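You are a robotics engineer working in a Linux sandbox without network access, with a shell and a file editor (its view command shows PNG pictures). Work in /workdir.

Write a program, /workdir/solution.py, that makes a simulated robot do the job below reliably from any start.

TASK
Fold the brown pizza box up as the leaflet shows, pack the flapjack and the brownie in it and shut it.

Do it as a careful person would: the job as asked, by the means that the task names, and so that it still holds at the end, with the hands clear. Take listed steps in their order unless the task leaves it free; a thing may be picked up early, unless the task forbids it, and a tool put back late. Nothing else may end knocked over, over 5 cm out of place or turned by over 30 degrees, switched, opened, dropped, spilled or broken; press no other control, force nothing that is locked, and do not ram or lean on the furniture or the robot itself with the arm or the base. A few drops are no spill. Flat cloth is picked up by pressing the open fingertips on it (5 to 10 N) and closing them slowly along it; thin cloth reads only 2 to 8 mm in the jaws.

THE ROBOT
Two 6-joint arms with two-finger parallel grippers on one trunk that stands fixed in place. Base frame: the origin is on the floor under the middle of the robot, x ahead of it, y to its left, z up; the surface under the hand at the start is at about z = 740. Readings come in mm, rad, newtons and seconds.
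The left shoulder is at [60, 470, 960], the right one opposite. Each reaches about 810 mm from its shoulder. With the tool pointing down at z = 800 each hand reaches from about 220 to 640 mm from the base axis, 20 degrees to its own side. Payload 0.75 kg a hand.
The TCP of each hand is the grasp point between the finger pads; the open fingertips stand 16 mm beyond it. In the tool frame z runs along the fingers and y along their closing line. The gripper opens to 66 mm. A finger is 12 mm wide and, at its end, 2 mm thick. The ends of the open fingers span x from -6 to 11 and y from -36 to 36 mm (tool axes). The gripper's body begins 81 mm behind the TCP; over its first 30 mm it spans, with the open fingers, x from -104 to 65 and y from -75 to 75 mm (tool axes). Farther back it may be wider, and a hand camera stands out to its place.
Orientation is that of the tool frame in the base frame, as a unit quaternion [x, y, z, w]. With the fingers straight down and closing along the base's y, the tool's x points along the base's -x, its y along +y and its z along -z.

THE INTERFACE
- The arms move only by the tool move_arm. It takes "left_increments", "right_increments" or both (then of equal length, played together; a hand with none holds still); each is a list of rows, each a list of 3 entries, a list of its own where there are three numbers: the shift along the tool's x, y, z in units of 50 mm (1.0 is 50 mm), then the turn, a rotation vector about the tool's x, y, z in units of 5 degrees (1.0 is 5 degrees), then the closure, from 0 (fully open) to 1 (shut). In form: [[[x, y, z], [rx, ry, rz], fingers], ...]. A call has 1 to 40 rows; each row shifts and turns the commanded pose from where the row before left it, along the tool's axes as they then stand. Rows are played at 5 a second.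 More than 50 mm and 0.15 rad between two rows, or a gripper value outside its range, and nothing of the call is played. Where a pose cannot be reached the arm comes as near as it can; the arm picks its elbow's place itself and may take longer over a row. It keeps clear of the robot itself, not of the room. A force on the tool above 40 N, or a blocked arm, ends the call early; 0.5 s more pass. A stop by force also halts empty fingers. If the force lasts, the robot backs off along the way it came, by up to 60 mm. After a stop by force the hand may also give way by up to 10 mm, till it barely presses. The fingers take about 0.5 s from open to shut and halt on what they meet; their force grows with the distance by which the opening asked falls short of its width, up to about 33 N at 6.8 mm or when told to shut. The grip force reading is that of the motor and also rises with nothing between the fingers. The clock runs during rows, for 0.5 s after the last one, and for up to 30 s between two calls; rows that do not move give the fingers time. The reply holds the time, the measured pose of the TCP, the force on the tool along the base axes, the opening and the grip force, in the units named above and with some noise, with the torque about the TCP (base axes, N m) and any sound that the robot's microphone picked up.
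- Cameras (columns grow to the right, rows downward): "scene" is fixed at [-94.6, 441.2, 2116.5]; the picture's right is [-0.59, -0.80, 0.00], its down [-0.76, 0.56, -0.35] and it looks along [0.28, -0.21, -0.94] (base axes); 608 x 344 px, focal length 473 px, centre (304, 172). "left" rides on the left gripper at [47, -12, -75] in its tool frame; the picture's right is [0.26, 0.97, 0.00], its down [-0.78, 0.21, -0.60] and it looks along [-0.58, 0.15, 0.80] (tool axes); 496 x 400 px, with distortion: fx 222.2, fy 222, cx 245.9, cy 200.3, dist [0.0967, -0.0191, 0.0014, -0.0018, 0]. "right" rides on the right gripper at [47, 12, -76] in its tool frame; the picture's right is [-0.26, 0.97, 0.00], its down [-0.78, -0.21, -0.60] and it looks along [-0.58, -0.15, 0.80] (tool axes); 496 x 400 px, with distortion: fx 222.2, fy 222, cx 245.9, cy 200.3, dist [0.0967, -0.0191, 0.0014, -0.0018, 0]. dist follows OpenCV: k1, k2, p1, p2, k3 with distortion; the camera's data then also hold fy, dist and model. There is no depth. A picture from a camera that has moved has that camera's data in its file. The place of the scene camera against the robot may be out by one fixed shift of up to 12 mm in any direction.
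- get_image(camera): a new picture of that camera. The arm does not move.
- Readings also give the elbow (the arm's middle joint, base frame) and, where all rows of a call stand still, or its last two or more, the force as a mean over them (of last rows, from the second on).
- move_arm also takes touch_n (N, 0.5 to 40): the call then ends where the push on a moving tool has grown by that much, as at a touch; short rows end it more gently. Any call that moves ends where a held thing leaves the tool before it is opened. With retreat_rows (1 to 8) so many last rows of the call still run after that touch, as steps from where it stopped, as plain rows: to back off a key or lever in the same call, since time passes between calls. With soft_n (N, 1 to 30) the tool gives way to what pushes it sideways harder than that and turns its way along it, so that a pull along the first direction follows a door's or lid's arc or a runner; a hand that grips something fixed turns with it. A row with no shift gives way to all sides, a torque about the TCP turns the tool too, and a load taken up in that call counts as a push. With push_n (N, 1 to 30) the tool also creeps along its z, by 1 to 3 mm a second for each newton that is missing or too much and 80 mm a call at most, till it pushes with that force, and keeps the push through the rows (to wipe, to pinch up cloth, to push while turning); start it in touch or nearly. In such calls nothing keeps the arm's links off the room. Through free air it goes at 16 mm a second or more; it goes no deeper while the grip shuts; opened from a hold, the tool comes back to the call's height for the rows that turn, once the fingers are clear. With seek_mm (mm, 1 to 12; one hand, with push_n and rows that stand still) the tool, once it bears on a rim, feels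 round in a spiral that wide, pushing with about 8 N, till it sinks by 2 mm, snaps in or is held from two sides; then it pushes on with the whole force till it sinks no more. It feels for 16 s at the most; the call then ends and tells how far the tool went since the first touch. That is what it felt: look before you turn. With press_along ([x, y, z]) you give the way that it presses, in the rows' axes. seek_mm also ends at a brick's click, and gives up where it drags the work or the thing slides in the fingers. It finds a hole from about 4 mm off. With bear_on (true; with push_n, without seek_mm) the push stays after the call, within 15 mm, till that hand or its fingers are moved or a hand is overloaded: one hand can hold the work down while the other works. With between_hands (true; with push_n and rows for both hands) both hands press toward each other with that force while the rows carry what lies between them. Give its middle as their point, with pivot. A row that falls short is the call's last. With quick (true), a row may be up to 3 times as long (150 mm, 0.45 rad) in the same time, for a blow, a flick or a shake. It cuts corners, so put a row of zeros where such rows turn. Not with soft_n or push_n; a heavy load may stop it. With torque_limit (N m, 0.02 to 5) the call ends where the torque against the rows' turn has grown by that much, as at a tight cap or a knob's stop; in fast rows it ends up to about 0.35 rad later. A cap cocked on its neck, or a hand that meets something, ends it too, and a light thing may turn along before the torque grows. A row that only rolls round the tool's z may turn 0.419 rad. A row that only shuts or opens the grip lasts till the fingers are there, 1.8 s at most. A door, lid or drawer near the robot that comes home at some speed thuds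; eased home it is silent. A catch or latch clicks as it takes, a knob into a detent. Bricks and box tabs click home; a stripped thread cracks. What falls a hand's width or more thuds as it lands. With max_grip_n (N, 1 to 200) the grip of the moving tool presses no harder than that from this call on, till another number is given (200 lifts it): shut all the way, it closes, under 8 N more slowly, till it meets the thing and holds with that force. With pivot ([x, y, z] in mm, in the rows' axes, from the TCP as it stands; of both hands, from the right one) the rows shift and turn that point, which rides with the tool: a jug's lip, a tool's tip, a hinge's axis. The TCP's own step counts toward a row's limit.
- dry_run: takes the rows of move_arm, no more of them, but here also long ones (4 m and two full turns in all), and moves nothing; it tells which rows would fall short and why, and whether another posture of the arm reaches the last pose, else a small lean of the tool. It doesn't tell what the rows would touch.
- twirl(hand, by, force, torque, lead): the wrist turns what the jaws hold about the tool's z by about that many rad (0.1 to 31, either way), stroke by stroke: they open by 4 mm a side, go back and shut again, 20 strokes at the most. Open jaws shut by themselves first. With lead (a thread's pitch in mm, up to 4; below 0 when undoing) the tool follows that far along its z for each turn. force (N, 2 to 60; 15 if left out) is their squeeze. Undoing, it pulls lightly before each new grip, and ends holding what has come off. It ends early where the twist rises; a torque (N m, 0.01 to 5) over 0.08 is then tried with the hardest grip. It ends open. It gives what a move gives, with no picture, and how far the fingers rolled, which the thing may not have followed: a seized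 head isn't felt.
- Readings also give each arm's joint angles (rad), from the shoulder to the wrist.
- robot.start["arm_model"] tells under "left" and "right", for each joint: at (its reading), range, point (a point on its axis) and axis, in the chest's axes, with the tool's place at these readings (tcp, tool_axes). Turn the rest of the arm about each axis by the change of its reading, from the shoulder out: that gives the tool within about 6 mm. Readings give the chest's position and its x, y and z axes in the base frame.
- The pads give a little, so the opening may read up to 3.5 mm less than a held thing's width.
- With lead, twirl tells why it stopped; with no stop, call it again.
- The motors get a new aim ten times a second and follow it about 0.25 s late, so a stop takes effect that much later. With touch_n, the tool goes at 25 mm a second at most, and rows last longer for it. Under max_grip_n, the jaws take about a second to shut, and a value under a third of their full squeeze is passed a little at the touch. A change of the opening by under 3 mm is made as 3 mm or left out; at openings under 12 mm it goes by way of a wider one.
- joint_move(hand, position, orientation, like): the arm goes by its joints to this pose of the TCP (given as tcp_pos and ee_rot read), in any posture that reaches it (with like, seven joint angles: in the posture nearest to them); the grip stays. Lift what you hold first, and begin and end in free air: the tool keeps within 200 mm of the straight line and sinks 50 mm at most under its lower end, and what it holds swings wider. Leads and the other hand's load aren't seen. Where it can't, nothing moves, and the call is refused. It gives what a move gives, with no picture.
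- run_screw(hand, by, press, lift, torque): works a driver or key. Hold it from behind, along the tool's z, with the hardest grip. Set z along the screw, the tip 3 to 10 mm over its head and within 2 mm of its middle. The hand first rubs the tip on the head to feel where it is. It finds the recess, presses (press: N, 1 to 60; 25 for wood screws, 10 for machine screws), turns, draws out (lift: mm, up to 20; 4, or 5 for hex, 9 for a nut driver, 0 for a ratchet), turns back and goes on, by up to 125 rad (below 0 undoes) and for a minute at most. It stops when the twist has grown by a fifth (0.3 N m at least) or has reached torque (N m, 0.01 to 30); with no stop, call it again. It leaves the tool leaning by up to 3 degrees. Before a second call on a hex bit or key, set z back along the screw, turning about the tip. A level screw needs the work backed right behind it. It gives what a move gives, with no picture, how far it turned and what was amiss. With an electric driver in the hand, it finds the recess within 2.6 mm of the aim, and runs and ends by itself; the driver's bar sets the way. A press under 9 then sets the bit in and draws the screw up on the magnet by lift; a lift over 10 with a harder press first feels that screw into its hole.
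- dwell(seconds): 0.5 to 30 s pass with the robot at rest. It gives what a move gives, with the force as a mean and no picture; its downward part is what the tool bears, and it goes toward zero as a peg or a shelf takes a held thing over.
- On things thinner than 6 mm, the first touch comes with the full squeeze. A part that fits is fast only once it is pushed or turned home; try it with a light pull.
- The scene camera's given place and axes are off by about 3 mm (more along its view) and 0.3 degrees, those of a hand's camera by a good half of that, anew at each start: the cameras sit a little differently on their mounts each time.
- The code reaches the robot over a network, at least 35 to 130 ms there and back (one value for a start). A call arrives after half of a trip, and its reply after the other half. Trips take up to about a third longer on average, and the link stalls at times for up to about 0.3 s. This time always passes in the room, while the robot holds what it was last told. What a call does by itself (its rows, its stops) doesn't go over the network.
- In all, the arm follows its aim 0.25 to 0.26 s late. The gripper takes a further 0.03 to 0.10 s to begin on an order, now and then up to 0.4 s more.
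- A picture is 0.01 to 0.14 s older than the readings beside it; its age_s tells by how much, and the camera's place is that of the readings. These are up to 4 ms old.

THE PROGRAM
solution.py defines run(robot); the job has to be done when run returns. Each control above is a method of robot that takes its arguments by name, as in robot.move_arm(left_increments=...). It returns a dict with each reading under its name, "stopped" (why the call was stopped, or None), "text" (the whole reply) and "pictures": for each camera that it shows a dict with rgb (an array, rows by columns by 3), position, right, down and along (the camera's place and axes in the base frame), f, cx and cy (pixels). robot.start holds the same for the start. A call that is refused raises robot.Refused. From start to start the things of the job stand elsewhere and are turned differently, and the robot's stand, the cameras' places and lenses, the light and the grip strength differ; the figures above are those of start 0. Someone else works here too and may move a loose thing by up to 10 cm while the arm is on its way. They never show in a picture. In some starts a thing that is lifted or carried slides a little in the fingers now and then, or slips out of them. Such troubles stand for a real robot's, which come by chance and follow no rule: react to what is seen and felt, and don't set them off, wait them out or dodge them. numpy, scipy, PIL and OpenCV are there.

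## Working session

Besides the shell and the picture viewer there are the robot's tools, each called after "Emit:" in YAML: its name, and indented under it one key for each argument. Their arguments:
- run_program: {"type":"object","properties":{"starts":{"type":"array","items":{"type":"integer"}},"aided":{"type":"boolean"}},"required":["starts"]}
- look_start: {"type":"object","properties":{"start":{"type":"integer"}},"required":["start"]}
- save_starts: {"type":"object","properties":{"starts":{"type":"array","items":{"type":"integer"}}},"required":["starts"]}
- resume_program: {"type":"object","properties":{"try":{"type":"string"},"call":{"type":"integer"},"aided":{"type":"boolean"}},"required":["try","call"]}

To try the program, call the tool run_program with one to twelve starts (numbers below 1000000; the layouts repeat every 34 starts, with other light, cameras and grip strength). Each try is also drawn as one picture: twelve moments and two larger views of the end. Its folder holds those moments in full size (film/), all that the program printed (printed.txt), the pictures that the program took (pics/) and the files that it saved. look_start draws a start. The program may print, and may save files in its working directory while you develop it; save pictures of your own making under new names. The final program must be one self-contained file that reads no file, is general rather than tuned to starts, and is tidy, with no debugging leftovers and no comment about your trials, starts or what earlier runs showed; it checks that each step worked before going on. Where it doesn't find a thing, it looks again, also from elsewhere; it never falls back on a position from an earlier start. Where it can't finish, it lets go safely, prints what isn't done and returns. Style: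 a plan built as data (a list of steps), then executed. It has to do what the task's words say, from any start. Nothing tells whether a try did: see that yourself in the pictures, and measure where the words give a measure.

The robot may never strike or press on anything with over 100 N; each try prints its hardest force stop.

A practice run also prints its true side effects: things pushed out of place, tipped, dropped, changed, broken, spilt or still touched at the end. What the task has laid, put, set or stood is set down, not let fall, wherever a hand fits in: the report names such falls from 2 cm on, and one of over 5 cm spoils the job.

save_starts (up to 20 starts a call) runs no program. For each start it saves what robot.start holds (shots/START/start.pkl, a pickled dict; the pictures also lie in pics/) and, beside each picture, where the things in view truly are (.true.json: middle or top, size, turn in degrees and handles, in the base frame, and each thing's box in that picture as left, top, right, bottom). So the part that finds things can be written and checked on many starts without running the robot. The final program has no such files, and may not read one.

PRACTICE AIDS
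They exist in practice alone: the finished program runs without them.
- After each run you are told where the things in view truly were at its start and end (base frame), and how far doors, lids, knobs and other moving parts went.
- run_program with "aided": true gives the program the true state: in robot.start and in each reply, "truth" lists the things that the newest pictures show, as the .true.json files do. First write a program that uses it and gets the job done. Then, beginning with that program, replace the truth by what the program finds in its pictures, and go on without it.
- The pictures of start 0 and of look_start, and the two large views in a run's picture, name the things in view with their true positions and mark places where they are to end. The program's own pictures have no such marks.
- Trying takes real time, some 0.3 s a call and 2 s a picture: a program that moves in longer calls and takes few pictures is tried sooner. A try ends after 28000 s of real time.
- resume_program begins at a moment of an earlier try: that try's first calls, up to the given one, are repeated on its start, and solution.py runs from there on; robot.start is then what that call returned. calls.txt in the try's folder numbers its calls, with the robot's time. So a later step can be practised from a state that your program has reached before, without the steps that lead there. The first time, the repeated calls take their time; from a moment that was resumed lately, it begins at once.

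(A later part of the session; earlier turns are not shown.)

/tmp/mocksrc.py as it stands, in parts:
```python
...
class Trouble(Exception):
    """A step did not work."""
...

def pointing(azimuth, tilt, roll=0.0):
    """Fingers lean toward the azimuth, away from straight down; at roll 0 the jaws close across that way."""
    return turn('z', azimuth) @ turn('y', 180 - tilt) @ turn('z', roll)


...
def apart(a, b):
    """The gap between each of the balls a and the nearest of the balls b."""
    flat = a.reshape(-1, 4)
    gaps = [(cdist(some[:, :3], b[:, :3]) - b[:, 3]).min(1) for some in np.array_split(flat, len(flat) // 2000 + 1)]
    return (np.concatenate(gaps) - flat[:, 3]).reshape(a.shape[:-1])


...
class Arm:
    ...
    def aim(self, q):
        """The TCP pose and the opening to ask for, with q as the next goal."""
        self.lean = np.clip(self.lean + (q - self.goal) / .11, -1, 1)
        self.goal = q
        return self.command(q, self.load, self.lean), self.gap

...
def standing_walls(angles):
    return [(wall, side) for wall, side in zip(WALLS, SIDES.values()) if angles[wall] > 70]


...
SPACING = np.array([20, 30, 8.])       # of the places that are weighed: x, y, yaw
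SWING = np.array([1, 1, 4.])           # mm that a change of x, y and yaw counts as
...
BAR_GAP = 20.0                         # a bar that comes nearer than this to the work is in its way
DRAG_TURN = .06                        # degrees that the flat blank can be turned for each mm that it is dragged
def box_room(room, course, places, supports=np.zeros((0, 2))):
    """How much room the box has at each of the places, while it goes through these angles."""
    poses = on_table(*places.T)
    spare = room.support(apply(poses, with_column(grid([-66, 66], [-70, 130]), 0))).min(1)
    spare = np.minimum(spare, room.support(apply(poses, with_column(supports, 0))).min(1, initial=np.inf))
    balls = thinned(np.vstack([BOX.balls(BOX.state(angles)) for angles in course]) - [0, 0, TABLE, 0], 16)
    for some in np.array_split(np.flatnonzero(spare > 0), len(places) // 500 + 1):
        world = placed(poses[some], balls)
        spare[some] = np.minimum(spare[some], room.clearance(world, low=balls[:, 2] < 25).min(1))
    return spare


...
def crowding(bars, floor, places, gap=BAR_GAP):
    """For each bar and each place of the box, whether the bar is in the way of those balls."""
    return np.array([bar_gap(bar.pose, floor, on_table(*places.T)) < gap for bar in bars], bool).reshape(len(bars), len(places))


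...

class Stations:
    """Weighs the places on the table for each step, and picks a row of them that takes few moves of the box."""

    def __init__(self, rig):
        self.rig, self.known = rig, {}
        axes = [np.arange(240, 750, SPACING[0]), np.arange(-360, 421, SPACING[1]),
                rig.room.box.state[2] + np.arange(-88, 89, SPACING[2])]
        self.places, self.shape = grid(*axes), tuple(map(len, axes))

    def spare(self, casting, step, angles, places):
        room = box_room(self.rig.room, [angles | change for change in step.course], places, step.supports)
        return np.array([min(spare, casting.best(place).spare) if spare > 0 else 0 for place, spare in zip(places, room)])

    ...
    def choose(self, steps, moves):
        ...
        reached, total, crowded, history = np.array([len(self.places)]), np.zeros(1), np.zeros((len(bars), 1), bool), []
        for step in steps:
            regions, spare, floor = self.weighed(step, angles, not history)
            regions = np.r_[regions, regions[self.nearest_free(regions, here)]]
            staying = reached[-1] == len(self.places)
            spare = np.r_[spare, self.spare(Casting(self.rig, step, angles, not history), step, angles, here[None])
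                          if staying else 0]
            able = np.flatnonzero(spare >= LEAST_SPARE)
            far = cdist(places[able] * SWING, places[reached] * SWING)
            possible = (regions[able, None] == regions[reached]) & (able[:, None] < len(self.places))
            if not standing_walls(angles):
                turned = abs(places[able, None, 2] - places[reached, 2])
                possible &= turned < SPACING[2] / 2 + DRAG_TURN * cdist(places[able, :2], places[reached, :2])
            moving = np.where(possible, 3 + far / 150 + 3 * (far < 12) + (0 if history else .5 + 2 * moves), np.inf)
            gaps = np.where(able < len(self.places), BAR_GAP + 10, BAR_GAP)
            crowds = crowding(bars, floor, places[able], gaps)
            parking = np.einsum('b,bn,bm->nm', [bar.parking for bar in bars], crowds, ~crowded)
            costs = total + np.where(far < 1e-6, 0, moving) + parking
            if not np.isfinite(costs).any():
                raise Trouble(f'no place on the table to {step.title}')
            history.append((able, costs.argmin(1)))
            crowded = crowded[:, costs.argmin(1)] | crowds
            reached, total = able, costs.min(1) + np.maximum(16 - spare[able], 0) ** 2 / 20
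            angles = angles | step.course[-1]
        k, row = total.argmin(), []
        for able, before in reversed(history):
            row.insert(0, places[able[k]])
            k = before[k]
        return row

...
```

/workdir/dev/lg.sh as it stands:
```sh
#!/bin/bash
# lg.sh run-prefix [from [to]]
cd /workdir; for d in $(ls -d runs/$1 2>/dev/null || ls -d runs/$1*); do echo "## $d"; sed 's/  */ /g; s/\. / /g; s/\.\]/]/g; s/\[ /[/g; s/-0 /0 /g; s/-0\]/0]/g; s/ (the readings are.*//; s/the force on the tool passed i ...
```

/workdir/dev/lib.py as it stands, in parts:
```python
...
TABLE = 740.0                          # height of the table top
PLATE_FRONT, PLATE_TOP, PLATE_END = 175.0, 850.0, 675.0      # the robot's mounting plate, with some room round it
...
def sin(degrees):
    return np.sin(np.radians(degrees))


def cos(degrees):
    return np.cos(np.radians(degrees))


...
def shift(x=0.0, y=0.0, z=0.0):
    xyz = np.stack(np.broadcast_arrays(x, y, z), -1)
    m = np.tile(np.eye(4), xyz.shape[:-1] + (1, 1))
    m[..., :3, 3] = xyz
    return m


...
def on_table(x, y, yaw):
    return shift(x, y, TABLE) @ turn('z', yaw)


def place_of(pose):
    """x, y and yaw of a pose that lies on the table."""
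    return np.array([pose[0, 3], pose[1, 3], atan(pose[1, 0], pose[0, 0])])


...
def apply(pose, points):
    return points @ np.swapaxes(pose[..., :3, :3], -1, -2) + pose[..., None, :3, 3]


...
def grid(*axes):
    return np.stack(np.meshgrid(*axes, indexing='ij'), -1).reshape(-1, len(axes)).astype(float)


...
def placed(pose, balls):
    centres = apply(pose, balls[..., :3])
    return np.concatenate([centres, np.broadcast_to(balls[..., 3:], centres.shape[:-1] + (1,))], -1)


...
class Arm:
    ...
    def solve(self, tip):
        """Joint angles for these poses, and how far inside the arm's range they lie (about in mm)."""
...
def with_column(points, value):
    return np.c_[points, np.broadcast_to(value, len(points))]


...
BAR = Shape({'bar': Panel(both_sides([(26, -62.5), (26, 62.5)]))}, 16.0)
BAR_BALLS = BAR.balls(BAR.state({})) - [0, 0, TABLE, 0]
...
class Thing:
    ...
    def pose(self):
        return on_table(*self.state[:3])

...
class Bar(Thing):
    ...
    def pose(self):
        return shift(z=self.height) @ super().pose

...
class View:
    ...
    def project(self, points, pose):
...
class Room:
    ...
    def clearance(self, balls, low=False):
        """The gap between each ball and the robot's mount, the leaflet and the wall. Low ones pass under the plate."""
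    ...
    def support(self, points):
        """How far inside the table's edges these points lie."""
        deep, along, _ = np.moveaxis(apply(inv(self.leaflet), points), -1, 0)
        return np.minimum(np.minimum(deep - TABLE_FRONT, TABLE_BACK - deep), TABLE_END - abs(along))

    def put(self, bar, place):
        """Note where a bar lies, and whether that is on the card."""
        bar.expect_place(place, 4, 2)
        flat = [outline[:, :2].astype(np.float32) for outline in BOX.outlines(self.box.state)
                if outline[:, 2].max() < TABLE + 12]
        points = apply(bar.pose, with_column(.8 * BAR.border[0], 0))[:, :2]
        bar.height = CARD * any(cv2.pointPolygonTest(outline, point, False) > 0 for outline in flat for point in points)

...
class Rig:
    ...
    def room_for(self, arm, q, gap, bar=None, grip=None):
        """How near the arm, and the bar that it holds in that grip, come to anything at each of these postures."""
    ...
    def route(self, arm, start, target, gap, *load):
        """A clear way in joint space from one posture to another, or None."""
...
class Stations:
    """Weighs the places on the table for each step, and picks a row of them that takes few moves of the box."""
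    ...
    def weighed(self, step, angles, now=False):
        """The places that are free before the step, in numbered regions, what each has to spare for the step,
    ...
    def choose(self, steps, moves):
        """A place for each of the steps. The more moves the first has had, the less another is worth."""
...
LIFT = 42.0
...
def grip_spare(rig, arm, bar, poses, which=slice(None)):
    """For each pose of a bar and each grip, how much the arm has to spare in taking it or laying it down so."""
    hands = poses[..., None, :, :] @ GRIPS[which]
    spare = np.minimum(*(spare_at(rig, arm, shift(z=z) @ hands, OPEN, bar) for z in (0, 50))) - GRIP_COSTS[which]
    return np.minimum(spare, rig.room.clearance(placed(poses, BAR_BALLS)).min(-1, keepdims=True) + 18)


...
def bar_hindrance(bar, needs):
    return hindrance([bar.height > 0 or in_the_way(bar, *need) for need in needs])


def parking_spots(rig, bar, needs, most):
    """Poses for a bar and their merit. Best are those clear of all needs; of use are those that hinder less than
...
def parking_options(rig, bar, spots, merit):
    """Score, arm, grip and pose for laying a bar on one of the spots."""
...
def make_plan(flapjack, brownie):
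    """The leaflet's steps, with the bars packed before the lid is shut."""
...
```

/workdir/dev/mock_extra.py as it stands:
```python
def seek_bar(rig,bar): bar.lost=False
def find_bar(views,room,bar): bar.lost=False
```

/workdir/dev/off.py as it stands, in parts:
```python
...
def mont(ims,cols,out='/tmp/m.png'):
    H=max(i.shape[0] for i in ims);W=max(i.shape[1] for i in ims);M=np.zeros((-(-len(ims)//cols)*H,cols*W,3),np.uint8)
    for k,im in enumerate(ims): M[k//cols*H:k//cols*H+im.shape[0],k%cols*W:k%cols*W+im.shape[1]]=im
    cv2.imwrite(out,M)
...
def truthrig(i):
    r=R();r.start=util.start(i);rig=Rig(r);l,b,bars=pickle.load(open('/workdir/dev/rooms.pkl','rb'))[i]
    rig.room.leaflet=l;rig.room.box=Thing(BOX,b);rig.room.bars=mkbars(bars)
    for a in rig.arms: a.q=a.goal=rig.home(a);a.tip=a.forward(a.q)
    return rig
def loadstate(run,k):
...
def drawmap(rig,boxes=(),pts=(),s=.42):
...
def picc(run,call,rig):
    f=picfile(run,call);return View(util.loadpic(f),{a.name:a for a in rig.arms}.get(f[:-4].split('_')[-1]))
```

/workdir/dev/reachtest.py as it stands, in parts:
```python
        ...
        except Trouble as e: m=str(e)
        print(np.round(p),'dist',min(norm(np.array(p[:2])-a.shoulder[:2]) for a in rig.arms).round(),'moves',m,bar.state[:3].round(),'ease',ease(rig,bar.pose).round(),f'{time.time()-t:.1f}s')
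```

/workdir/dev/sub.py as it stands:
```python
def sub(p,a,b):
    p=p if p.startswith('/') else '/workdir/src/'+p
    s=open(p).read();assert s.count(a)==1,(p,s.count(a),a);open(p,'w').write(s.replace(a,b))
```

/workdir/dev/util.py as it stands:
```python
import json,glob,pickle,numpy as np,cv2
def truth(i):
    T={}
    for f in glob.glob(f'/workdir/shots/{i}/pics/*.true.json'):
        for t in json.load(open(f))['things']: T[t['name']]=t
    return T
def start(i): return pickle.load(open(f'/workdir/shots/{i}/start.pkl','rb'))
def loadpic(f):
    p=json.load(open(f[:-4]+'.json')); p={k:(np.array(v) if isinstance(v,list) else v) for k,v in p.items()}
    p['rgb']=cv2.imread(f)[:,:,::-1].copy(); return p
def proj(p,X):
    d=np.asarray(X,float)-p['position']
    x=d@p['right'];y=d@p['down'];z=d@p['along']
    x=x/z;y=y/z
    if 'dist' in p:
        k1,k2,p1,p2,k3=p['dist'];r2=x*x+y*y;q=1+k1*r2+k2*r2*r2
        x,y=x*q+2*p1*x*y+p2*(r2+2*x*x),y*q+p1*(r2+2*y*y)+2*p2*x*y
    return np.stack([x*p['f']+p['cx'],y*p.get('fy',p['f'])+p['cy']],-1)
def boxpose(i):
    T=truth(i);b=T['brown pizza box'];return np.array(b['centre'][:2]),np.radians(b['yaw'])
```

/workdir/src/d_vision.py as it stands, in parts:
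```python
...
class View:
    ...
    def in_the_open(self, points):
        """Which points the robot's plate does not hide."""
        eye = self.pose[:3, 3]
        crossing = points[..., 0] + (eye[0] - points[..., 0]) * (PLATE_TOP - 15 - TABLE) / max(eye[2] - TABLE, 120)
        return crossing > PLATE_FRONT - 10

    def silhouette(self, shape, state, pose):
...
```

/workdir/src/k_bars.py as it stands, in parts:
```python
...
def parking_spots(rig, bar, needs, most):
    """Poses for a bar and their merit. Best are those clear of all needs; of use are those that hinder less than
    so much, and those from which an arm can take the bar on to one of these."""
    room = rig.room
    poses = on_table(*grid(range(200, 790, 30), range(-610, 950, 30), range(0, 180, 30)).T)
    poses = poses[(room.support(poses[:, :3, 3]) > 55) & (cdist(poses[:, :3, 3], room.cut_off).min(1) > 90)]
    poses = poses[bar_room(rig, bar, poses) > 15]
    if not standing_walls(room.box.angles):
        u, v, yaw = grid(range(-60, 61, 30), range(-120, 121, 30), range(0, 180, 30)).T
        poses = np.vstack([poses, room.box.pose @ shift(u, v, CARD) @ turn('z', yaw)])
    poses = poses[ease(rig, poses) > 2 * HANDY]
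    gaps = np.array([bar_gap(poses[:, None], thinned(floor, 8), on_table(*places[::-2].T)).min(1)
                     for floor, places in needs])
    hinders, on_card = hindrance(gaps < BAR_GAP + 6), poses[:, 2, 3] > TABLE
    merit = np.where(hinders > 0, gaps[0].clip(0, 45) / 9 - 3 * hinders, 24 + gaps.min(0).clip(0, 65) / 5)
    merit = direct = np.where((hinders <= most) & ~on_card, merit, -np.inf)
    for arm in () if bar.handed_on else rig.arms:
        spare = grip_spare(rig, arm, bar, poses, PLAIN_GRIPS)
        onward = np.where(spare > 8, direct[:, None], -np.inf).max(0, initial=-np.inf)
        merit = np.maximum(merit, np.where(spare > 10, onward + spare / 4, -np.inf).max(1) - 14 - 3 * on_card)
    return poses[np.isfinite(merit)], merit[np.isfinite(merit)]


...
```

```bash
cd /workdir; cat dev/mock.py
```

```text
"""mock.py layout... : run solution.py (development build) on an ideal kinematic robot"""
import sys,os,runpy,time,pickle,util,numpy as np
os.makedirs('/tmp/mock',exist_ok=True)
src=open(os.environ.get('SRC','/workdir/solution.py')).read()
for i in map(int,sys.argv[1:]):
    os.makedirs(f'/tmp/mock/{i}',exist_ok=True);os.chdir(f'/tmp/mock/{i}')
    G={'__name__':'sol'};import types;m=types.ModuleType('sol');sys.modules['sol']=m;G=m.__dict__
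    tail=src.index('# ======================================================== development only')
    exec(src[:tail],G)
    class Mock:
        start=util.start(i%34);t=0;soft=False;rows=0
        def reply(s):
            r={'stopped':None,'text':'heard: click' if s.click else '','time_s':s.t}
            for a in s.rig.arms:
                p=a.forward(a.goal)@G['inv'](G['TIP'])
                r.update({a.name+'_tcp_pos':p[:3,3],a.name+'_ee_rot':G['Rotation'].from_matrix(p[:3,:3]).as_quat(),a.name+'_grip_width':max(a.gap,51 if s.soft else 1.8) if a.gap==0 else a.gap,a.name+'_wrist_force':[0,0,0],a.name+'_grasp_force':0})
            return r
        click=False
        def move_arm(s,max_grip_n=None,**kw):
            if max_grip_n: s.soft=max_grip_n<10
            n={len(v) for k,v in kw.items() if 'incr' in k};assert len(n)==1;n=n.pop();assert 1<=n<=40
            for k,v in kw.items():
                if 'incr' in k:
                    for sh,ro,g in v: assert np.linalg.norm(sh)<=1 and np.linalg.norm(ro)*5<=8.59 and 0<=g<=1
            s.t+=n/5+.5;return s.reply()
        def dwell(s,seconds): s.t+=seconds;return s.reply()
        def get_image(s,camera): return {'pictures':{camera:s.start['pictures'][camera]}}
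    M=Mock()
    def survey(rig,_):
        M.rig=rig;l,b,bars=pickle.load(open('/workdir/dev/rooms.pkl','rb'))[i%34]
        for a in sorted(rig.arms,key=lambda a:-a.tip[2,3]): rig.go_home(a)
        rig.room.leaflet=l;rig.room.box=G['Thing'](G['BOX'],b);rig.room.bars=[G['Bar'](n) for n in G['TINTS']];[rig.room.put(b,p) for b,p in zip(rig.room.bars,bars)]
    rnd=np.random.default_rng(i)
    def inspect(rig,guesses,focus=(0,0),*a,**k):
        box=rig.room.box;rig.look_over(G['apply'](box.pose,np.array([[*focus,0]]))[0])
        box.expect_angles(guesses[0],1)
        if guesses==[{}]: box.expect_place(box.state[:3]+rnd.normal(size=3)*[3,3,1],1,1)
    G['survey']=survey;G['inspect']=inspect;G['Rig'].confirm=lambda *a,**k:None
    if os.path.exists('/workdir/dev/mock_extra.py'): exec(open('/workdir/dev/mock_extra.py').read(),G)
    exec(src[tail:],G);G['VERBOSE']=0
    t=time.time();G['run'](M);G['LOG'].close()
    L=open('log.txt').read()
    print(i,'FAIL' if 'FAILED' in L else 'done',f'cpu {time.time()-t:.0f} robot {M.t:.0f}s calls {G["P"].calls}',*(f'{k} {L.count("  "+k+" ")}' for k in('slide','park','nudge','TROUBLE')),flush=True)
    for l in [l for l in L.splitlines() if 'TROUBLE' in l][:1]: print('    ',l[:150])
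    if 'Error' in L: print('    ',L[L.index('FAILED'):][-300:])
```

```bash
cd /workdir; cat > /tmp/t.py <<'E'
from off import *
ims=[]
for i in (4,10,13,15):
    rig=truthrig(i);bar=rig.room.bars[1]
    P=grid(range(120,800,20),range(-500,1000,20),range(0,180,15));poses=on_table(*P.T)
    ok=(rig.room.support(poses[:,:3,3])>40)&(rig.room.clearance(placed(poses,BAR_BALLS),low=True).min(-1)>0);P,poses=P[ok],poses[ok]
    sp=[grip_spare(rig,a,None,poses).max(-1) for a in rig.arms]
    im=drawmap(rig,s=.6);s=.6
    for p,l,r in zip(P,*sp):
        if max(l,r)>4:
            c=(0,160,0) if min(l,r)>4 else (255,0,0) if l>4 else (0,0,255)
            d=np.array([-sin(p[2]),cos(p[2])])*7
            a,b=[(int((900-q[1])*s),int((950-q[0])*s)) for q in (p[:2]-d,p[:2]+d)];cv2.line(im,a,b,c,1)
    for b in rig.room.bars:
        q=apply(b.pose,with_column(BAR.panels['bar'].outline,0));cv2.polylines(im,[np.round(np.c_[(900-q[:,1])*s,(950-q[:,0])*s]).astype(np.int32)],True,(0,0,0),2)
    ims.append(im)
mont(ims,2)
E
time ./py /tmp/t.py
```

```text
real	0m5.562s
user	0m4.751s
sys	0m0.896s
```

View /tmp/m.png

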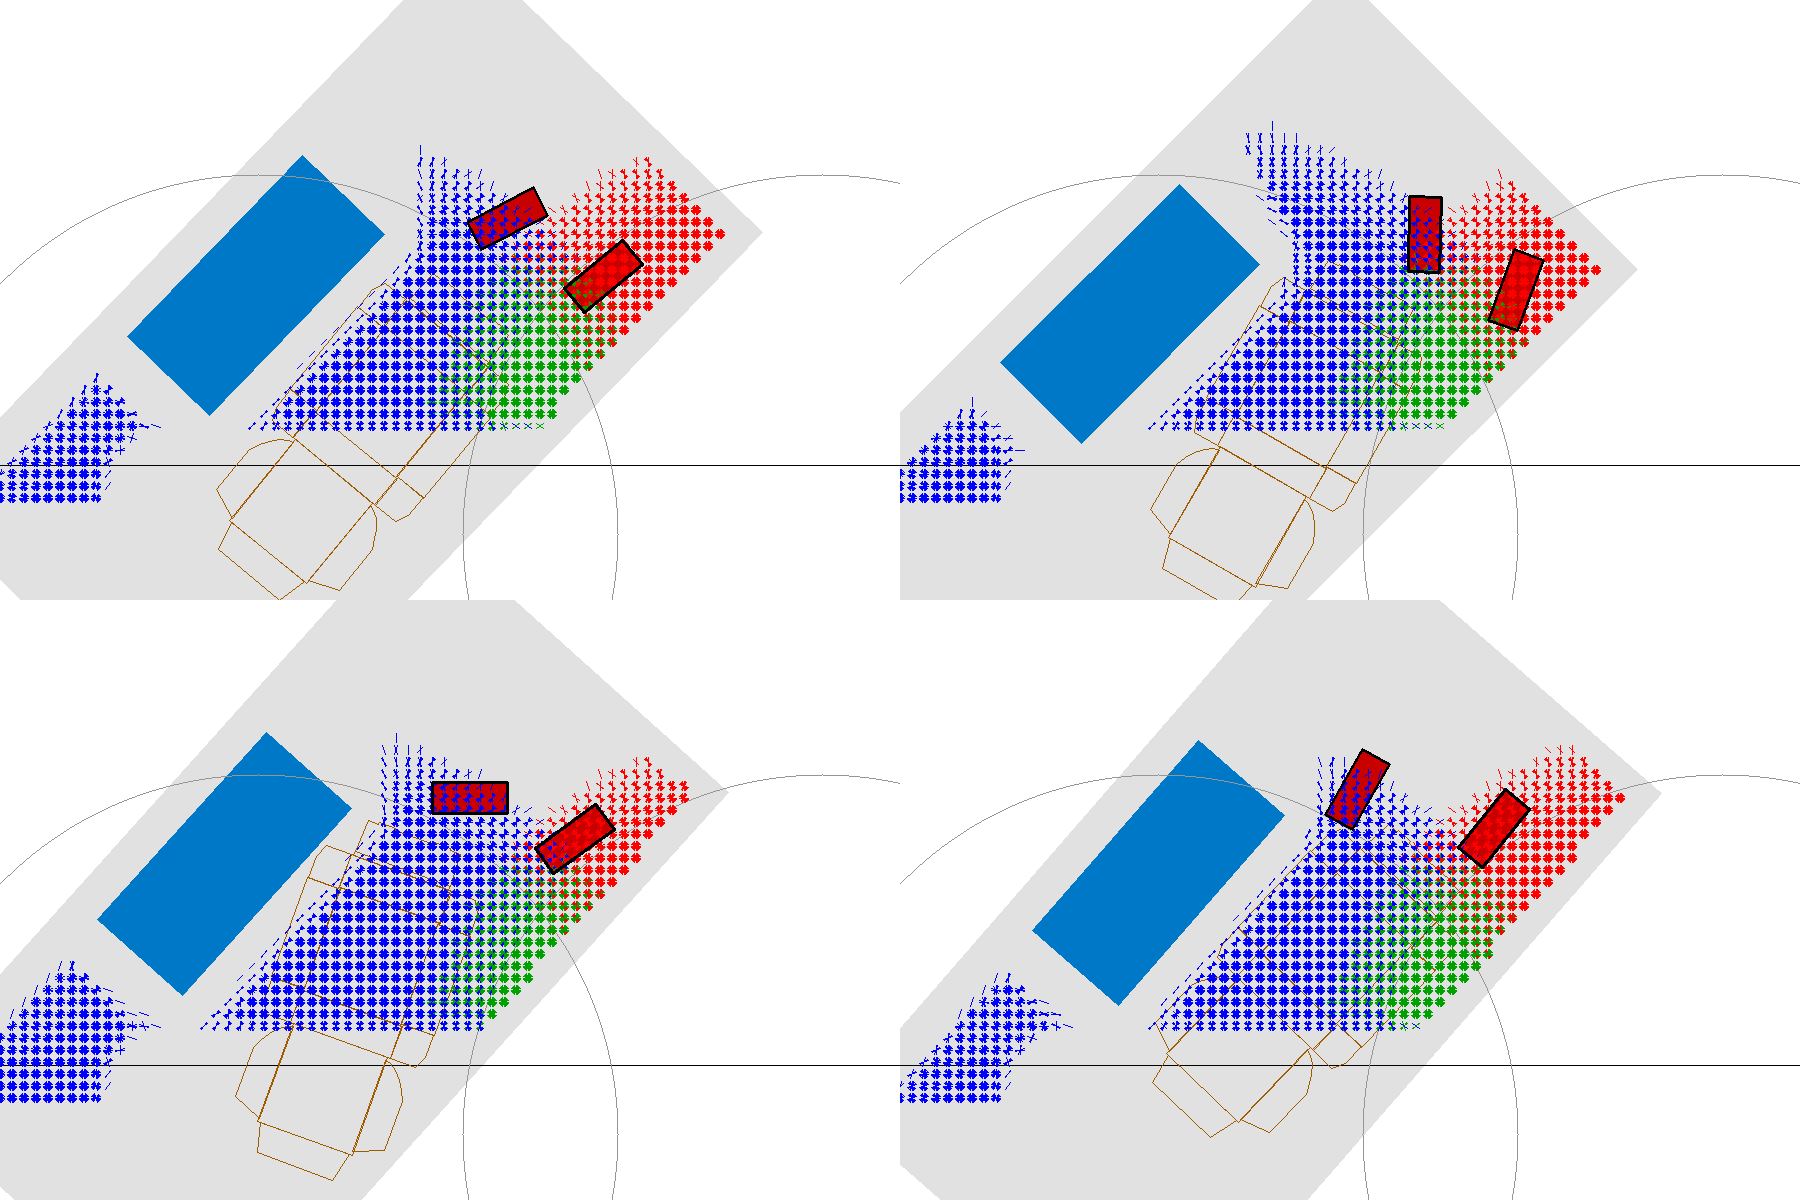

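```bash
cd /workdir; cat > /tmp/t.py <<'E'
from off import *
import resource
rig=truthrig(4);room=rig.room;f,b=room.bars
room.put(f,(260,740,-150));room.put(b,(410,-40,60))
plan=make_plan(f,b);st=Stations(rig);t=time.time()
row=st.choose(plan,0);print(np.array(row).T,time.time()-t,resource.getrusage(0).ru_maxrss/1e3)
needs=st.needs(plan,row);h=bar_hindrance(b,needs);print('hind',h)
b.handed_on=True
for k in range(3):
    spots,merit=parking_spots(rig,b,needs,h/2)
    for n in np.argsort(-merit)[:400:40]: print(place_of(spots[n]),merit[n])
    opts=sorted(parking_options(rig,b,spots,merit),key=lambda o:-o[0])
    for s,arm,grip,target in opts[:6]:
        t=time.time();start, end = (arm.solve(shift(z=LIFT) @ pose @ grip)[0] for pose in (b.pose, target))
        r=rig.route(arm,start,end,0,b,grip)
        print(f'{s:.1f}',arm.name,place_of(target),start,end,None if r is None else len(r),rig.room_for(arm,np.array([start,end]),0,b,grip),f'{time.time()-t:.1f}')
    break
E
time ./py /tmp/t.py
```

```text
[[340.  460.  380.  400.  400.  400.  400.  380.  680.  680.  680.  320.  320.  320.  320. ]
 [180.  -30.  -30.    0.    0.    0.    0.  -30.  -90.  -90.  -90.   30.   30.   30.   30. ]
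 [ 58.7  26.7  10.7  18.7  18.7  18.7  18.7   2.7  82.7  82.7  82.7   2.7   2.7   2.7  10.7]] 42.82850170135498 234.052
hind 104.22451515888196
[620. 170.  60.] 0.9087258955072848
[ 560. -190.   60.] -7.448316801411513
[ 530. -100.   60.] -8.377071803888875
[ 440. -100.   30.] -9.92893222747045
-1.6 left [620. 170.  60.] [-58.5  53.2  56.2  11.7  53.4 -34.1] [-28.   55.7  51.3  -0.9  53.    2.4] 7 [26.4 16.2] 0.0
-5.4 right [ 620. -160.  150.] [ 62.2  52.4  61.8 -32.1  70.3 -75.5] [ 23.1  52.8  61.1  25.5  44.3 128.1] 27 [26.4 26.4] 0.0
-5.4 right [ 620. -160.  150.] [ 61.3  51.9  61.8 -32.1  70.3 103.4] [ 23.6  53.9  57.8  24.3  46.1 -50. ] 21 [26.4 26.4] 0.0
-5.4 right [ 620. -160.  150.] [ 58.8  50.8  61.6 -21.6  68.6 -83.1] [ 25.   58.2  47.   13.2  58.9 139.8] 28 [26.4 26.4] 0.0
-5.4 right [ 620. -160.  -30.] [43.3 56.9 49.6 19.4 80.1 68.8] [ 25.   58.2  47.   13.2  58.9 139.8] 10 [26.4 26.4] 0.0
-5.6 right [ 620. -190.  150.] [ 62.2  52.4  61.8 -32.1  70.3 -75.5] [ 20.1  50.4  65.8  27.8  43.4 123.2] 27 [26.4 26.4] 0.0
real	0m44.242s
user	0m44.169s
sys	0m0.263s
```

```bash
cd /workdir; n=$(grep -n "== 13" runs/078_start81/log.txt | cut -d: -f1); W=150 dev/lg.sh 078_start81 $n $((n+26)); cat > /tmp/t.py <<'E'
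from off import *
rig,_=loadstate('078_start81',13)
calls=[int(l.split()[0]) for l in open('runs/078_start81/calls.txt') if 'get_image' in l]
ims=[]
for c in [c for c in calls if 440<c<480]:
    v=picc('078_start81',c,rig)
    if v.arm is None or v.pose[1,3]>600 and v.pose[2,3]>1000:
        im=v.rgb.astype(np.uint8)[:,:,::-1].copy()
        for P,col in (([(175,y,835) for y in range(300,676,25)]+[(x,675,835) for x in range(175,-200,-25)],(0,0,255)),([(x,y,740) for x in range(-200,301,100) for y in range(700,1001,100)],(0,255,0))):
            for p in v.project(np.array(P,float),v.pose): cv2.circle(im,tuple(map(int,p)),2,col,-1)
        cv2.putText(im,str(c),(5,20),0,.6,(255,0,0),2);ims.append(im)
mont(ims[:4],2)
E
./py /tmp/t.py
```

```text
## runs/078_start81
[428 1285s] == 13 pack the brownie
[428 1285s] cast left spare 25 at [407 94 14]
[431 1298s] l confirm [202 895 90] 
[433 1300s] l confirm [203 895 90] 
[436 1307s] STOPPED stopped in row 6 (left hand): the held thing left the tool; the commanded pose is now the measured one
[436 1307s] TROUBLE in take_bar: stopped in row 6 (left hand): the held thing left the tool; the commanded pose is now the measured one bx=205 by=899 
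[443 1328s] inspect err [-4 -1 1] rb:93/85 lb:92/89 WT:61/80 LID:4/-1 | 
[453 1360s] seek_bar [204 901 84] 
[453 1360s] cast left spare 24 at [407 93 14]
[456 1373s] l confirm [203 901 84] 
[458 1375s] l confirm [205 901 84] 
[461 1383s] took w45.1 f4.8 by=902 bz=792
[462 1387s] STOPPED stopped in row 19 (left hand): the held thing left the tool; the commanded pose is now the measured one
[462 1387s] > heard: thud, thud
[462 1387s] TROUBLE in lay_bar: stopped in row 19 (left hand): the held thing left the tool; the commanded pose is now the measured one bx=232 by=845 
[468 1404s] inspect err [-4 0 1] rb:93/85 lb:92/89 WT:60/80 LID:3/-1 | 
[478 1433s] seek_bar [231 847 79] 
[478 1433s] cast left spare 25 at [407 94 14]
[481 1446s] l confirm [231 847 79] 
[483 1448s] l confirm [232 847 79] 
[486 1456s] took w45.3 f4.0 by=848 bz=790 byaw=77
[489 1475s] sync left [-12 -2 1 0 0 2]
[493 1483s] laid bx=420 by=68 bz=751 byaw=105
[497 1497s] inspect err [-4 -1 1] rb:93/85 lb:92/89 WT:60/80 LID:3/-1 | 
[500 1505s] == 14 shut the lid
[500 1505s] cast left spare 16 at [407 94 14]
[502 1510s] r confirm err [-4 -1 1] rb:93/85 lb:92/89 WT:60/80 LID:3/-1 
```

View /tmp/m.png

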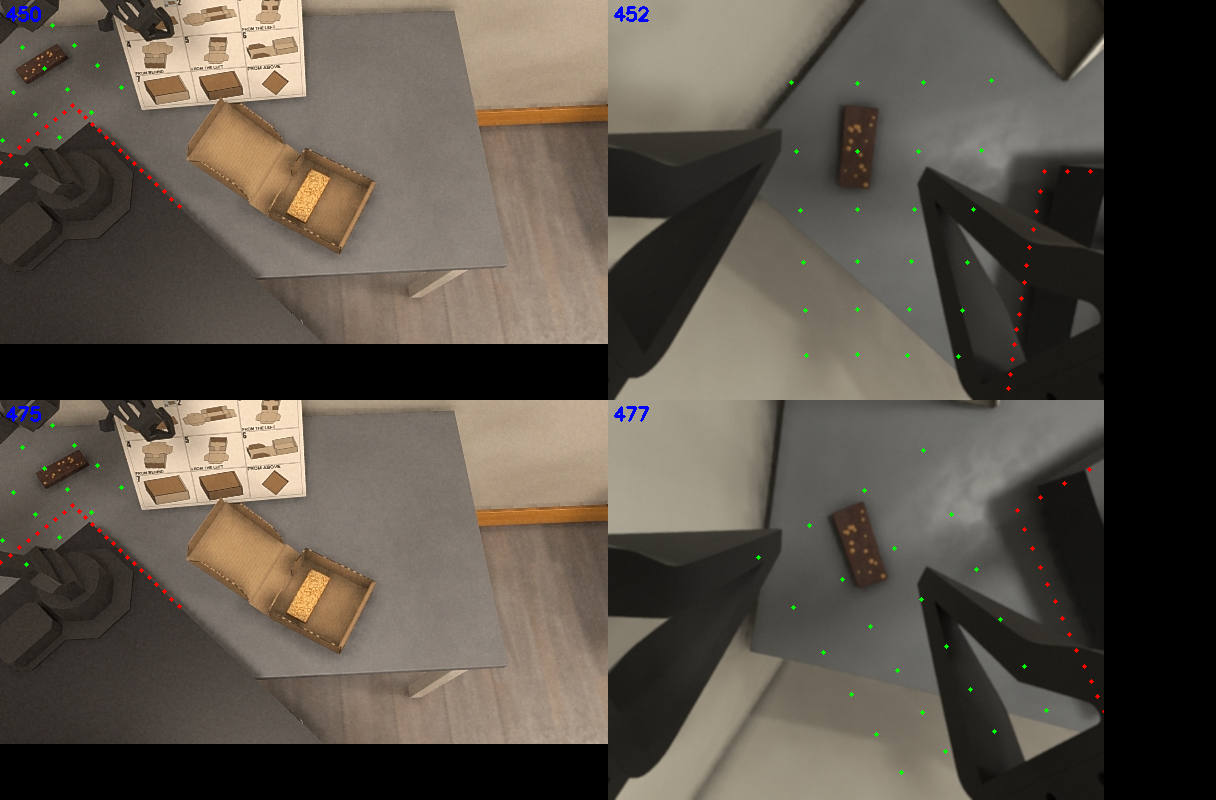

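```bash
cd /workdir; cat > /tmp/e.py <<'E'
from sub import sub
sub('d_vision.py', '''        crossing = points[..., 0] + (eye[0] - points[..., 0]) * (PLATE_TOP - 15 - TABLE) / max(eye[2] - TABLE, 120)
        return crossing > PLATE_FRONT - 10
''', '''        crossing = points + (eye - points) * (PLATE_TOP - 15 - TABLE) / max(eye[2] - TABLE, 120)
        return (crossing[..., 0] > PLATE_FRONT - 10) | (abs(crossing[..., 1]) > PLATE_END - 10)
''')
sub('k_bars.py', "grid(range(200, 790, 30), range(-610, 950, 30)", "grid(range(-10, 790, 30), range(-610, 950, 30)")
E
./py /tmp/e.py; dev/b.sh; cat > /tmp/t.py <<'E'
from off import *
import resource,cProfile,pstats
print(resource.getrusage(0).ru_maxrss/1e3)
rig=truthrig(33);room=rig.room;f,b=room.bars
plan=make_plan(f,b);st=Stations(rig);t=time.time()
pr=cProfile.Profile();pr.enable()
angles=room.box.angles
for step in plan:
    t=time.time();r,s,fl=st.weighed(step,angles);angles=angles|step.course[-1]
    print(step.title,(r>0).sum(),(s>2).sum(),f'{time.time()-t:.1f}s',resource.getrusage(0).ru_maxrss//1000)
t=time.time();row=st.choose(plan,0);print(time.time()-t,resource.getrusage(0).ru_maxrss/1e3)
t=time.time();row=st.choose(plan,0);print(time.time()-t,resource.getrusage(0).ru_maxrss/1e3)
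pr.disable();pstats.Stats(pr).sort_stats('cumtime').print_stats(16)
E
OMP_NUM_THREADS=1 ./py /tmp/t.py | cut -c1-130
```

```text
106.356
fold up the right wall 3083 523 9.1s 128
fold up the left wall 3552 150 8.2s 128
fold in the right front ear 3587 676 7.5s 128
fold in the left front ear 3700 765 9.1s 128
fold in the right back ear 3776 831 8.4s 128
fold in the left back ear 3796 918 9.9s 128
fold up the front wall 3796 504 8.3s 130
roll the inner wall over and lock it 4454 385 6.9s 130
fold up the right wing 4904 797 13.3s 130
fold up the left wing 4892 364 10.6s 132
fold up the flap 4643 848 9.3s 135
raise the lid 4492 260 9.9s 138
pack the flapjack 5568 5421 5.2s 138
pack the brownie 5568 5099 5.2s 138
shut the lid 5568 755 22.1s 147
2.1495256423950195 1297.56
1.584653615951538 1310.856
         106681627 function calls (106506478 primitive calls) in 146.616 seconds

   Ordered by: cumulative time
   List reduced from 314 to 16 due to restriction <16>

   ncalls  tottime  percall  cumtime  percall filename:lineno(function)
       45    0.006    0.000  142.906    3.176 /workdir/dev/lib.py:1808(weighed)
       19    0.158    0.008  136.033    7.160 /workdir/dev/lib.py:1804(spare)
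    61332    1.555    0.000  134.564    0.002 /workdir/dev/lib.py:1163(best)
   161504   10.845    0.000   97.796    0.001 /workdir/dev/lib.py:1110(fitness)
   161542   15.070    0.000   52.669    0.000 /workdir/dev/lib.py:219(solve)
   152003    1.412    0.000   25.656    0.000 /workdir/dev/lib.py:1181(partner)
   683972    3.993    0.000   17.880    0.000 /workdir/dev/lib.py:65(turn)
   494897    3.449    0.000   14.495    0.000 /workdir/dev/lib.py:163(apart)
    35898    0.366    0.000   13.465    0.000 /workdir/dev/lib.py:238(balls)
  2776906   12.593    0.000   12.593    0.000 {method 'reduce' of 'numpy.ufunc' objects}
    62447    6.592    0.000   12.079    0.000 /workdir/dev/lib.py:833(clearance)
415575/240426    0.164    0.000    9.711    0.000 {built-in method builtins.min}
   193216    0.370    0.000    9.577    0.000 /workdir/dev/lib.py:1191(<genexpr>)
    35898    1.405    0.000    9.339    0.000 /workdir/dev/lib.py:206(frames)
   311356    2.567    0.000    9.210    0.000 /workdir/dev/lib.py:154(placed)
   702492    7.439    0.000    8.479    0.000 /workdir/dev/lib.py:98(apply)
```

```bash
cd /workdir; cat > /tmp/e.py <<'E'
from sub import sub
sub('h_plan.py', '''            far = cdist(places[able] * SWING, places[reached] * SWING)
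            possible = (regions[able, None] == regions[reached]) & (able[:, None] < len(self.places))
            if not standing_walls(angles):
                turned = abs(places[able, None, 2] - places[reached, 2])
                possible &= turned < SPACING[2] / 2 + DRAG_TURN * cdist(places[able, :2], places[reached, :2])
            moving = np.where(possible, 3 + far / 150 + 3 * (far < 12) + (0 if history else .5 + 2 * moves), np.inf)
            gaps = np.where(able < len(self.places), BAR_GAP + 10, BAR_GAP)
            crowds = crowding(bars, floor, places[able], gaps)
            parking = np.einsum('b,bn,bm->nm', [bar.parking for bar in bars], crowds, ~crowded)
            costs = total + np.where(far < 1e-6, 0, moving) + parking
            if not np.isfinite(costs).any():
                raise Trouble(f'no place on the table to {step.title}')
            history.append((able, costs.argmin(1)))
            crowded = crowded[:, costs.argmin(1)] | crowds
            reached, total = able, costs.min(1) + np.maximum(16 - spare[able], 0) ** 2 / 20
            angles = angles | step.course[-1]
''', '''            crowds = crowding(bars, floor, places[able], BAR_GAP + 10 * (able < len(self.places)))
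            before, least = np.zeros(len(able), int), np.zeros(len(able))
            for some in batches(np.arange(len(able)), 100):
                moving = move_costs(places[able[some]], places[reached], not standing_walls(angles))
                moving[(regions[able[some], None] != regions[reached]) | (able[some, None] == len(self.places))] = np.inf
                moving += 0 if history else .5 + 2 * moves
                parking = np.einsum('b,bn,bm->nm', [bar.parking for bar in bars], crowds[:, some], ~crowded)
                costs = total + np.where(able[some, None] == reached, 0, moving) + parking
                before[some], least[some] = costs.argmin(1), costs.min(1)
            if not np.isfinite(least).any():
                raise Trouble(f'no place on the table to {step.title}')
            history.append((able, before))
            crowded = crowded[:, before] | crowds
            reached, total = able, least + np.maximum(16 - spare[able], 0) ** 2 / 20
            angles = angles | step.course[-1]
''')
sub('h_plan.py', '''class Stations:''', '''def move_costs(ends, starts, flat):
    """What it costs to move the box to each of the ends from each of the starts. Very short moves miss their aim."""
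    far = cdist(ends * SWING, starts * SWING)
    most_turn = SPACING[2] / 2 + DRAG_TURN * cdist(ends[:, :2], starts[:, :2]) if flat else np.inf
    return np.where(abs(ends[:, 2:] - starts[:, 2]) < most_turn, 3 + far / 150 + 3 * (far < 12), np.inf)


class Stations:''')
sub('h_plan.py', "np.array_split(np.flatnonzero(spare > 0), len(places) // 500 + 1)", "batches(np.flatnonzero(spare > 0), 500)")
sub('b_arm.py', "np.array_split(flat, len(flat) // 2000 + 1)", "batches(flat, 2000)")
sub('a_geometry.py', '''def pointing(''', '''def batches(array, size):
    return np.array_split(array, len(array) // size + 1)


def pointing(''')
E
./py /tmp/e.py; sed -i "s/f'cpu {time.time()-t:.0f} robot/f'mem {__import__(\"resource\").getrusage(0).ru_maxrss\/\/1000} cpu {time.time()-t:.0f} robot/" dev/mock.py; python3 dev/go.py 99 1; cp solution.py /tmp/mocksrc.py; time SRC=/tmp/mocksrc.py dev/mockall.sh 4 10 33 15 13 1; cat /tmp/mockall.txt | cut -c1-220
```

```text
10 done mem 154 cpu 78 robot 1139s calls 406 slide 7 park 3 nudge 0 TROUBLE 0
4 done mem 152 cpu 83 robot 1190s calls 426 slide 10 park 3 nudge 0 TROUBLE 0
15 done mem 152 cpu 75 robot 1229s calls 415 slide 9 park 2 nudge 2 TROUBLE 0
33 done mem 163 cpu 126 robot 1052s calls 368 slide 7 park 0 nudge 0 TROUBLE 0
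13 done mem 154 cpu 73 robot 1138s calls 413 slide 8 park 3 nudge 2 TROUBLE 0
1 done mem 153 cpu 69 robot 1096s calls 393 slide 7 park 2 nudge 1 TROUBLE 0
real	4m34.335s
user	8m20.150s
sys	0m2.671s
```

```bash
cd /workdir; n=$(grep -n "== 13" runs/078_start65/log.txt | cut -d: -f1); W=150 dev/lg.sh 078_start65 $n $((n+18)); W=150 dev/lg.sh 078_start81 1 14;  n=$(grep -n "== 14" runs/078_start75/log.txt | cut -d: -f1); W=150 dev/lg.sh 078_start75 $n $((n+8)); n=$(grep -n "== 13" runs/078_start83/log.txt | cut -d: -f1); W=150 dev/lg.sh 078_start83 $n $((n+28))
```

```text
## runs/078_start65
[418 1256s] == 13 pack the brownie
[418 1256s] cast left spare 25 at [404 94 13]
[420 1266s] l confirm [261 803 29] 
[422 1268s] l confirm [261 803 29] 
[425 1280s] took w40.2 f0.1 bx=254
[427 1296s] sync left [-13 4 1 0 0 1]
[428 1298s] TROUBLE in lay_bar: the left hand has no bar in it 
[432 1314s] inspect err [-4 -6 0] rb:93/86 WT:76/82 IW:100/97 | 
[442 1337s] seek_bar [256 801 27] 
[442 1337s] cast left spare 24 at [404 93 13]
[444 1348s] l confirm [256 801 27] 
[446 1350s] l confirm [256 801 27] 
[449 1358s] took w46.7 f3.5 bz=790 byaw=-153
[455 1382s] laid y=96 fy=131 bx=417 by=68 bz=751 byaw=-77
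[459 1397s] inspect err [-4 -5 0] rb:93/86 WT:74/82 IW:100/97 | 
[462 1404s] == 14 shut the lid
[462 1404s] cast left spare 15 at [404 91 13]
[464 1410s] r confirm err [-4 -5 0] rb:93/86 WT:74/82 IW:100/97 
[465 1413s] r take lag[2 1 -1] F[-3 -2 5] w2 x=410 y=98 fx=404 bx=419
## runs/078_start81
[33 99s] survey err [-4 0 1] [array([552., -54., 36]), array([620., 119., 0])] x=356 y=283 yaw=70 fx=552 fy=-57 fz=748 fyaw=36 bx=621 by=117 bz=748
[33 99s] == 0 fold up the right wall
[33 99s] cannot-park [552 -54 36] False 
[33 99s] cannot-park [552 -54 36] False 
[34 133s] sync left [-10 -5 1 0 0 0]
[35 133s] TROUBLE in confirm: a thing is not where it was 
[39 142s] inspect err [-5 -2 1] | 
[43 150s] seek_bar [550 -56 36] 
[43 150s] cannot-park [550 -56 36] False 
[45 156s] l confirm [550 -56 36] 
[47 166s] nudge to [528 -83 87] fx=528 fy=-90 fyaw=63
[51 176s] seek_bar [526 -90 63] 
[53 183s] r confirm [526 -90 63] 
[55 184s] r confirm [526 -90 63] 
## runs/078_start75
[472 1351s] == 14 shut the lid
[472 1351s] cast left spare 15 at [403 95 21]
[475 1356s] TROUBLE in confirm: a thing is not where it was 
[479 1367s] inspect err [-5 -1 0] rb:92/84 lb:95/86 WT:55/81 IW:102/98 | 
[479 1367s] cast left spare 15 at [403 94 21]
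[481 1373s] r confirm err [-5 -3 0] rb:92/84 lb:95/86 WT:55/81 IW:102/98 
[482 1376s] r take lag[1 -2 0] F[-2 -2 4] w2 x=410
[484 1390s] l raise lag[1 -1 2] F[-2 3 -1] w0 rb=90 lb=90 BW=90 LID=25 y=97 fy=131 bx=423
[486 1398s] r free lag[0 -5 -3] F[3 1 -1] w26 fx=396
## runs/078_start83
[429 1334s] == 13 pack the brownie
[432 1340s] l confirm [640 132 59] 
[434 1351s] nudge to [642 150 80] bx=641 by=152 byaw=-116
[438 1361s] seek_bar [647 146 64] 
[440 1368s] l confirm [647 146 64] 
[442 1380s] nudge to [633 134 43] bx=627 by=124
[446 1390s] seek_bar [633 118 62] 
[448 1395s] l confirm [632 118 62] 
[450 1404s] nudge to [633 136 83] bx=636 by=145 byaw=-111
[454 1414s] seek_bar [641 138 69] 
[456 1419s] l confirm [640 139 69] 
[459 1421s] l confirm [644 137 69] 
[462 1428s] took w46.4 f3.0 bx=632 by=148 bz=785
[467 1437s] laid bx=610 by=177 bz=748 byaw=-90
[469 1437s] l confirm [615 171 90] 
[470 1442s] park at [615 171 90] False 
[470 1442s] cast left spare 21 at [324 63 7]
[472 1451s] l confirm [616 170 90] 
[474 1453s] l confirm [617 171 90] 
[477 1461s] took w45.2 f4.7 bx=607 bz=787
[482 1476s] laid fy=101 bx=329 by=34 bz=751 byaw=97
[486 1487s] inspect err [5 -4 -1] rb:90/86 WT:63/81 | 
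[489 1494s] == 14 shut the lid
[489 1494s] slide [325 61 6] -> [340 60 14]
[491 1499s] l confirm err [5 -4 -1] rb:90/86 WT:63/81 
[492 1503s] l take lag[-3 3 -5] F[0 -1 -1] w2 x=318 fx=319
[494 1507s] l leave lag[0 -1 0] F[0 1 0] w30 x=334 y=63 yaw=14 fx=330 fy=99 fyaw=105 bx=347 byaw=104
[494 1507s] slid to [340 60 14] 
[498 1519s] inspect err [5 -4 -1] rb:90/86 WT:63/81 | 
```

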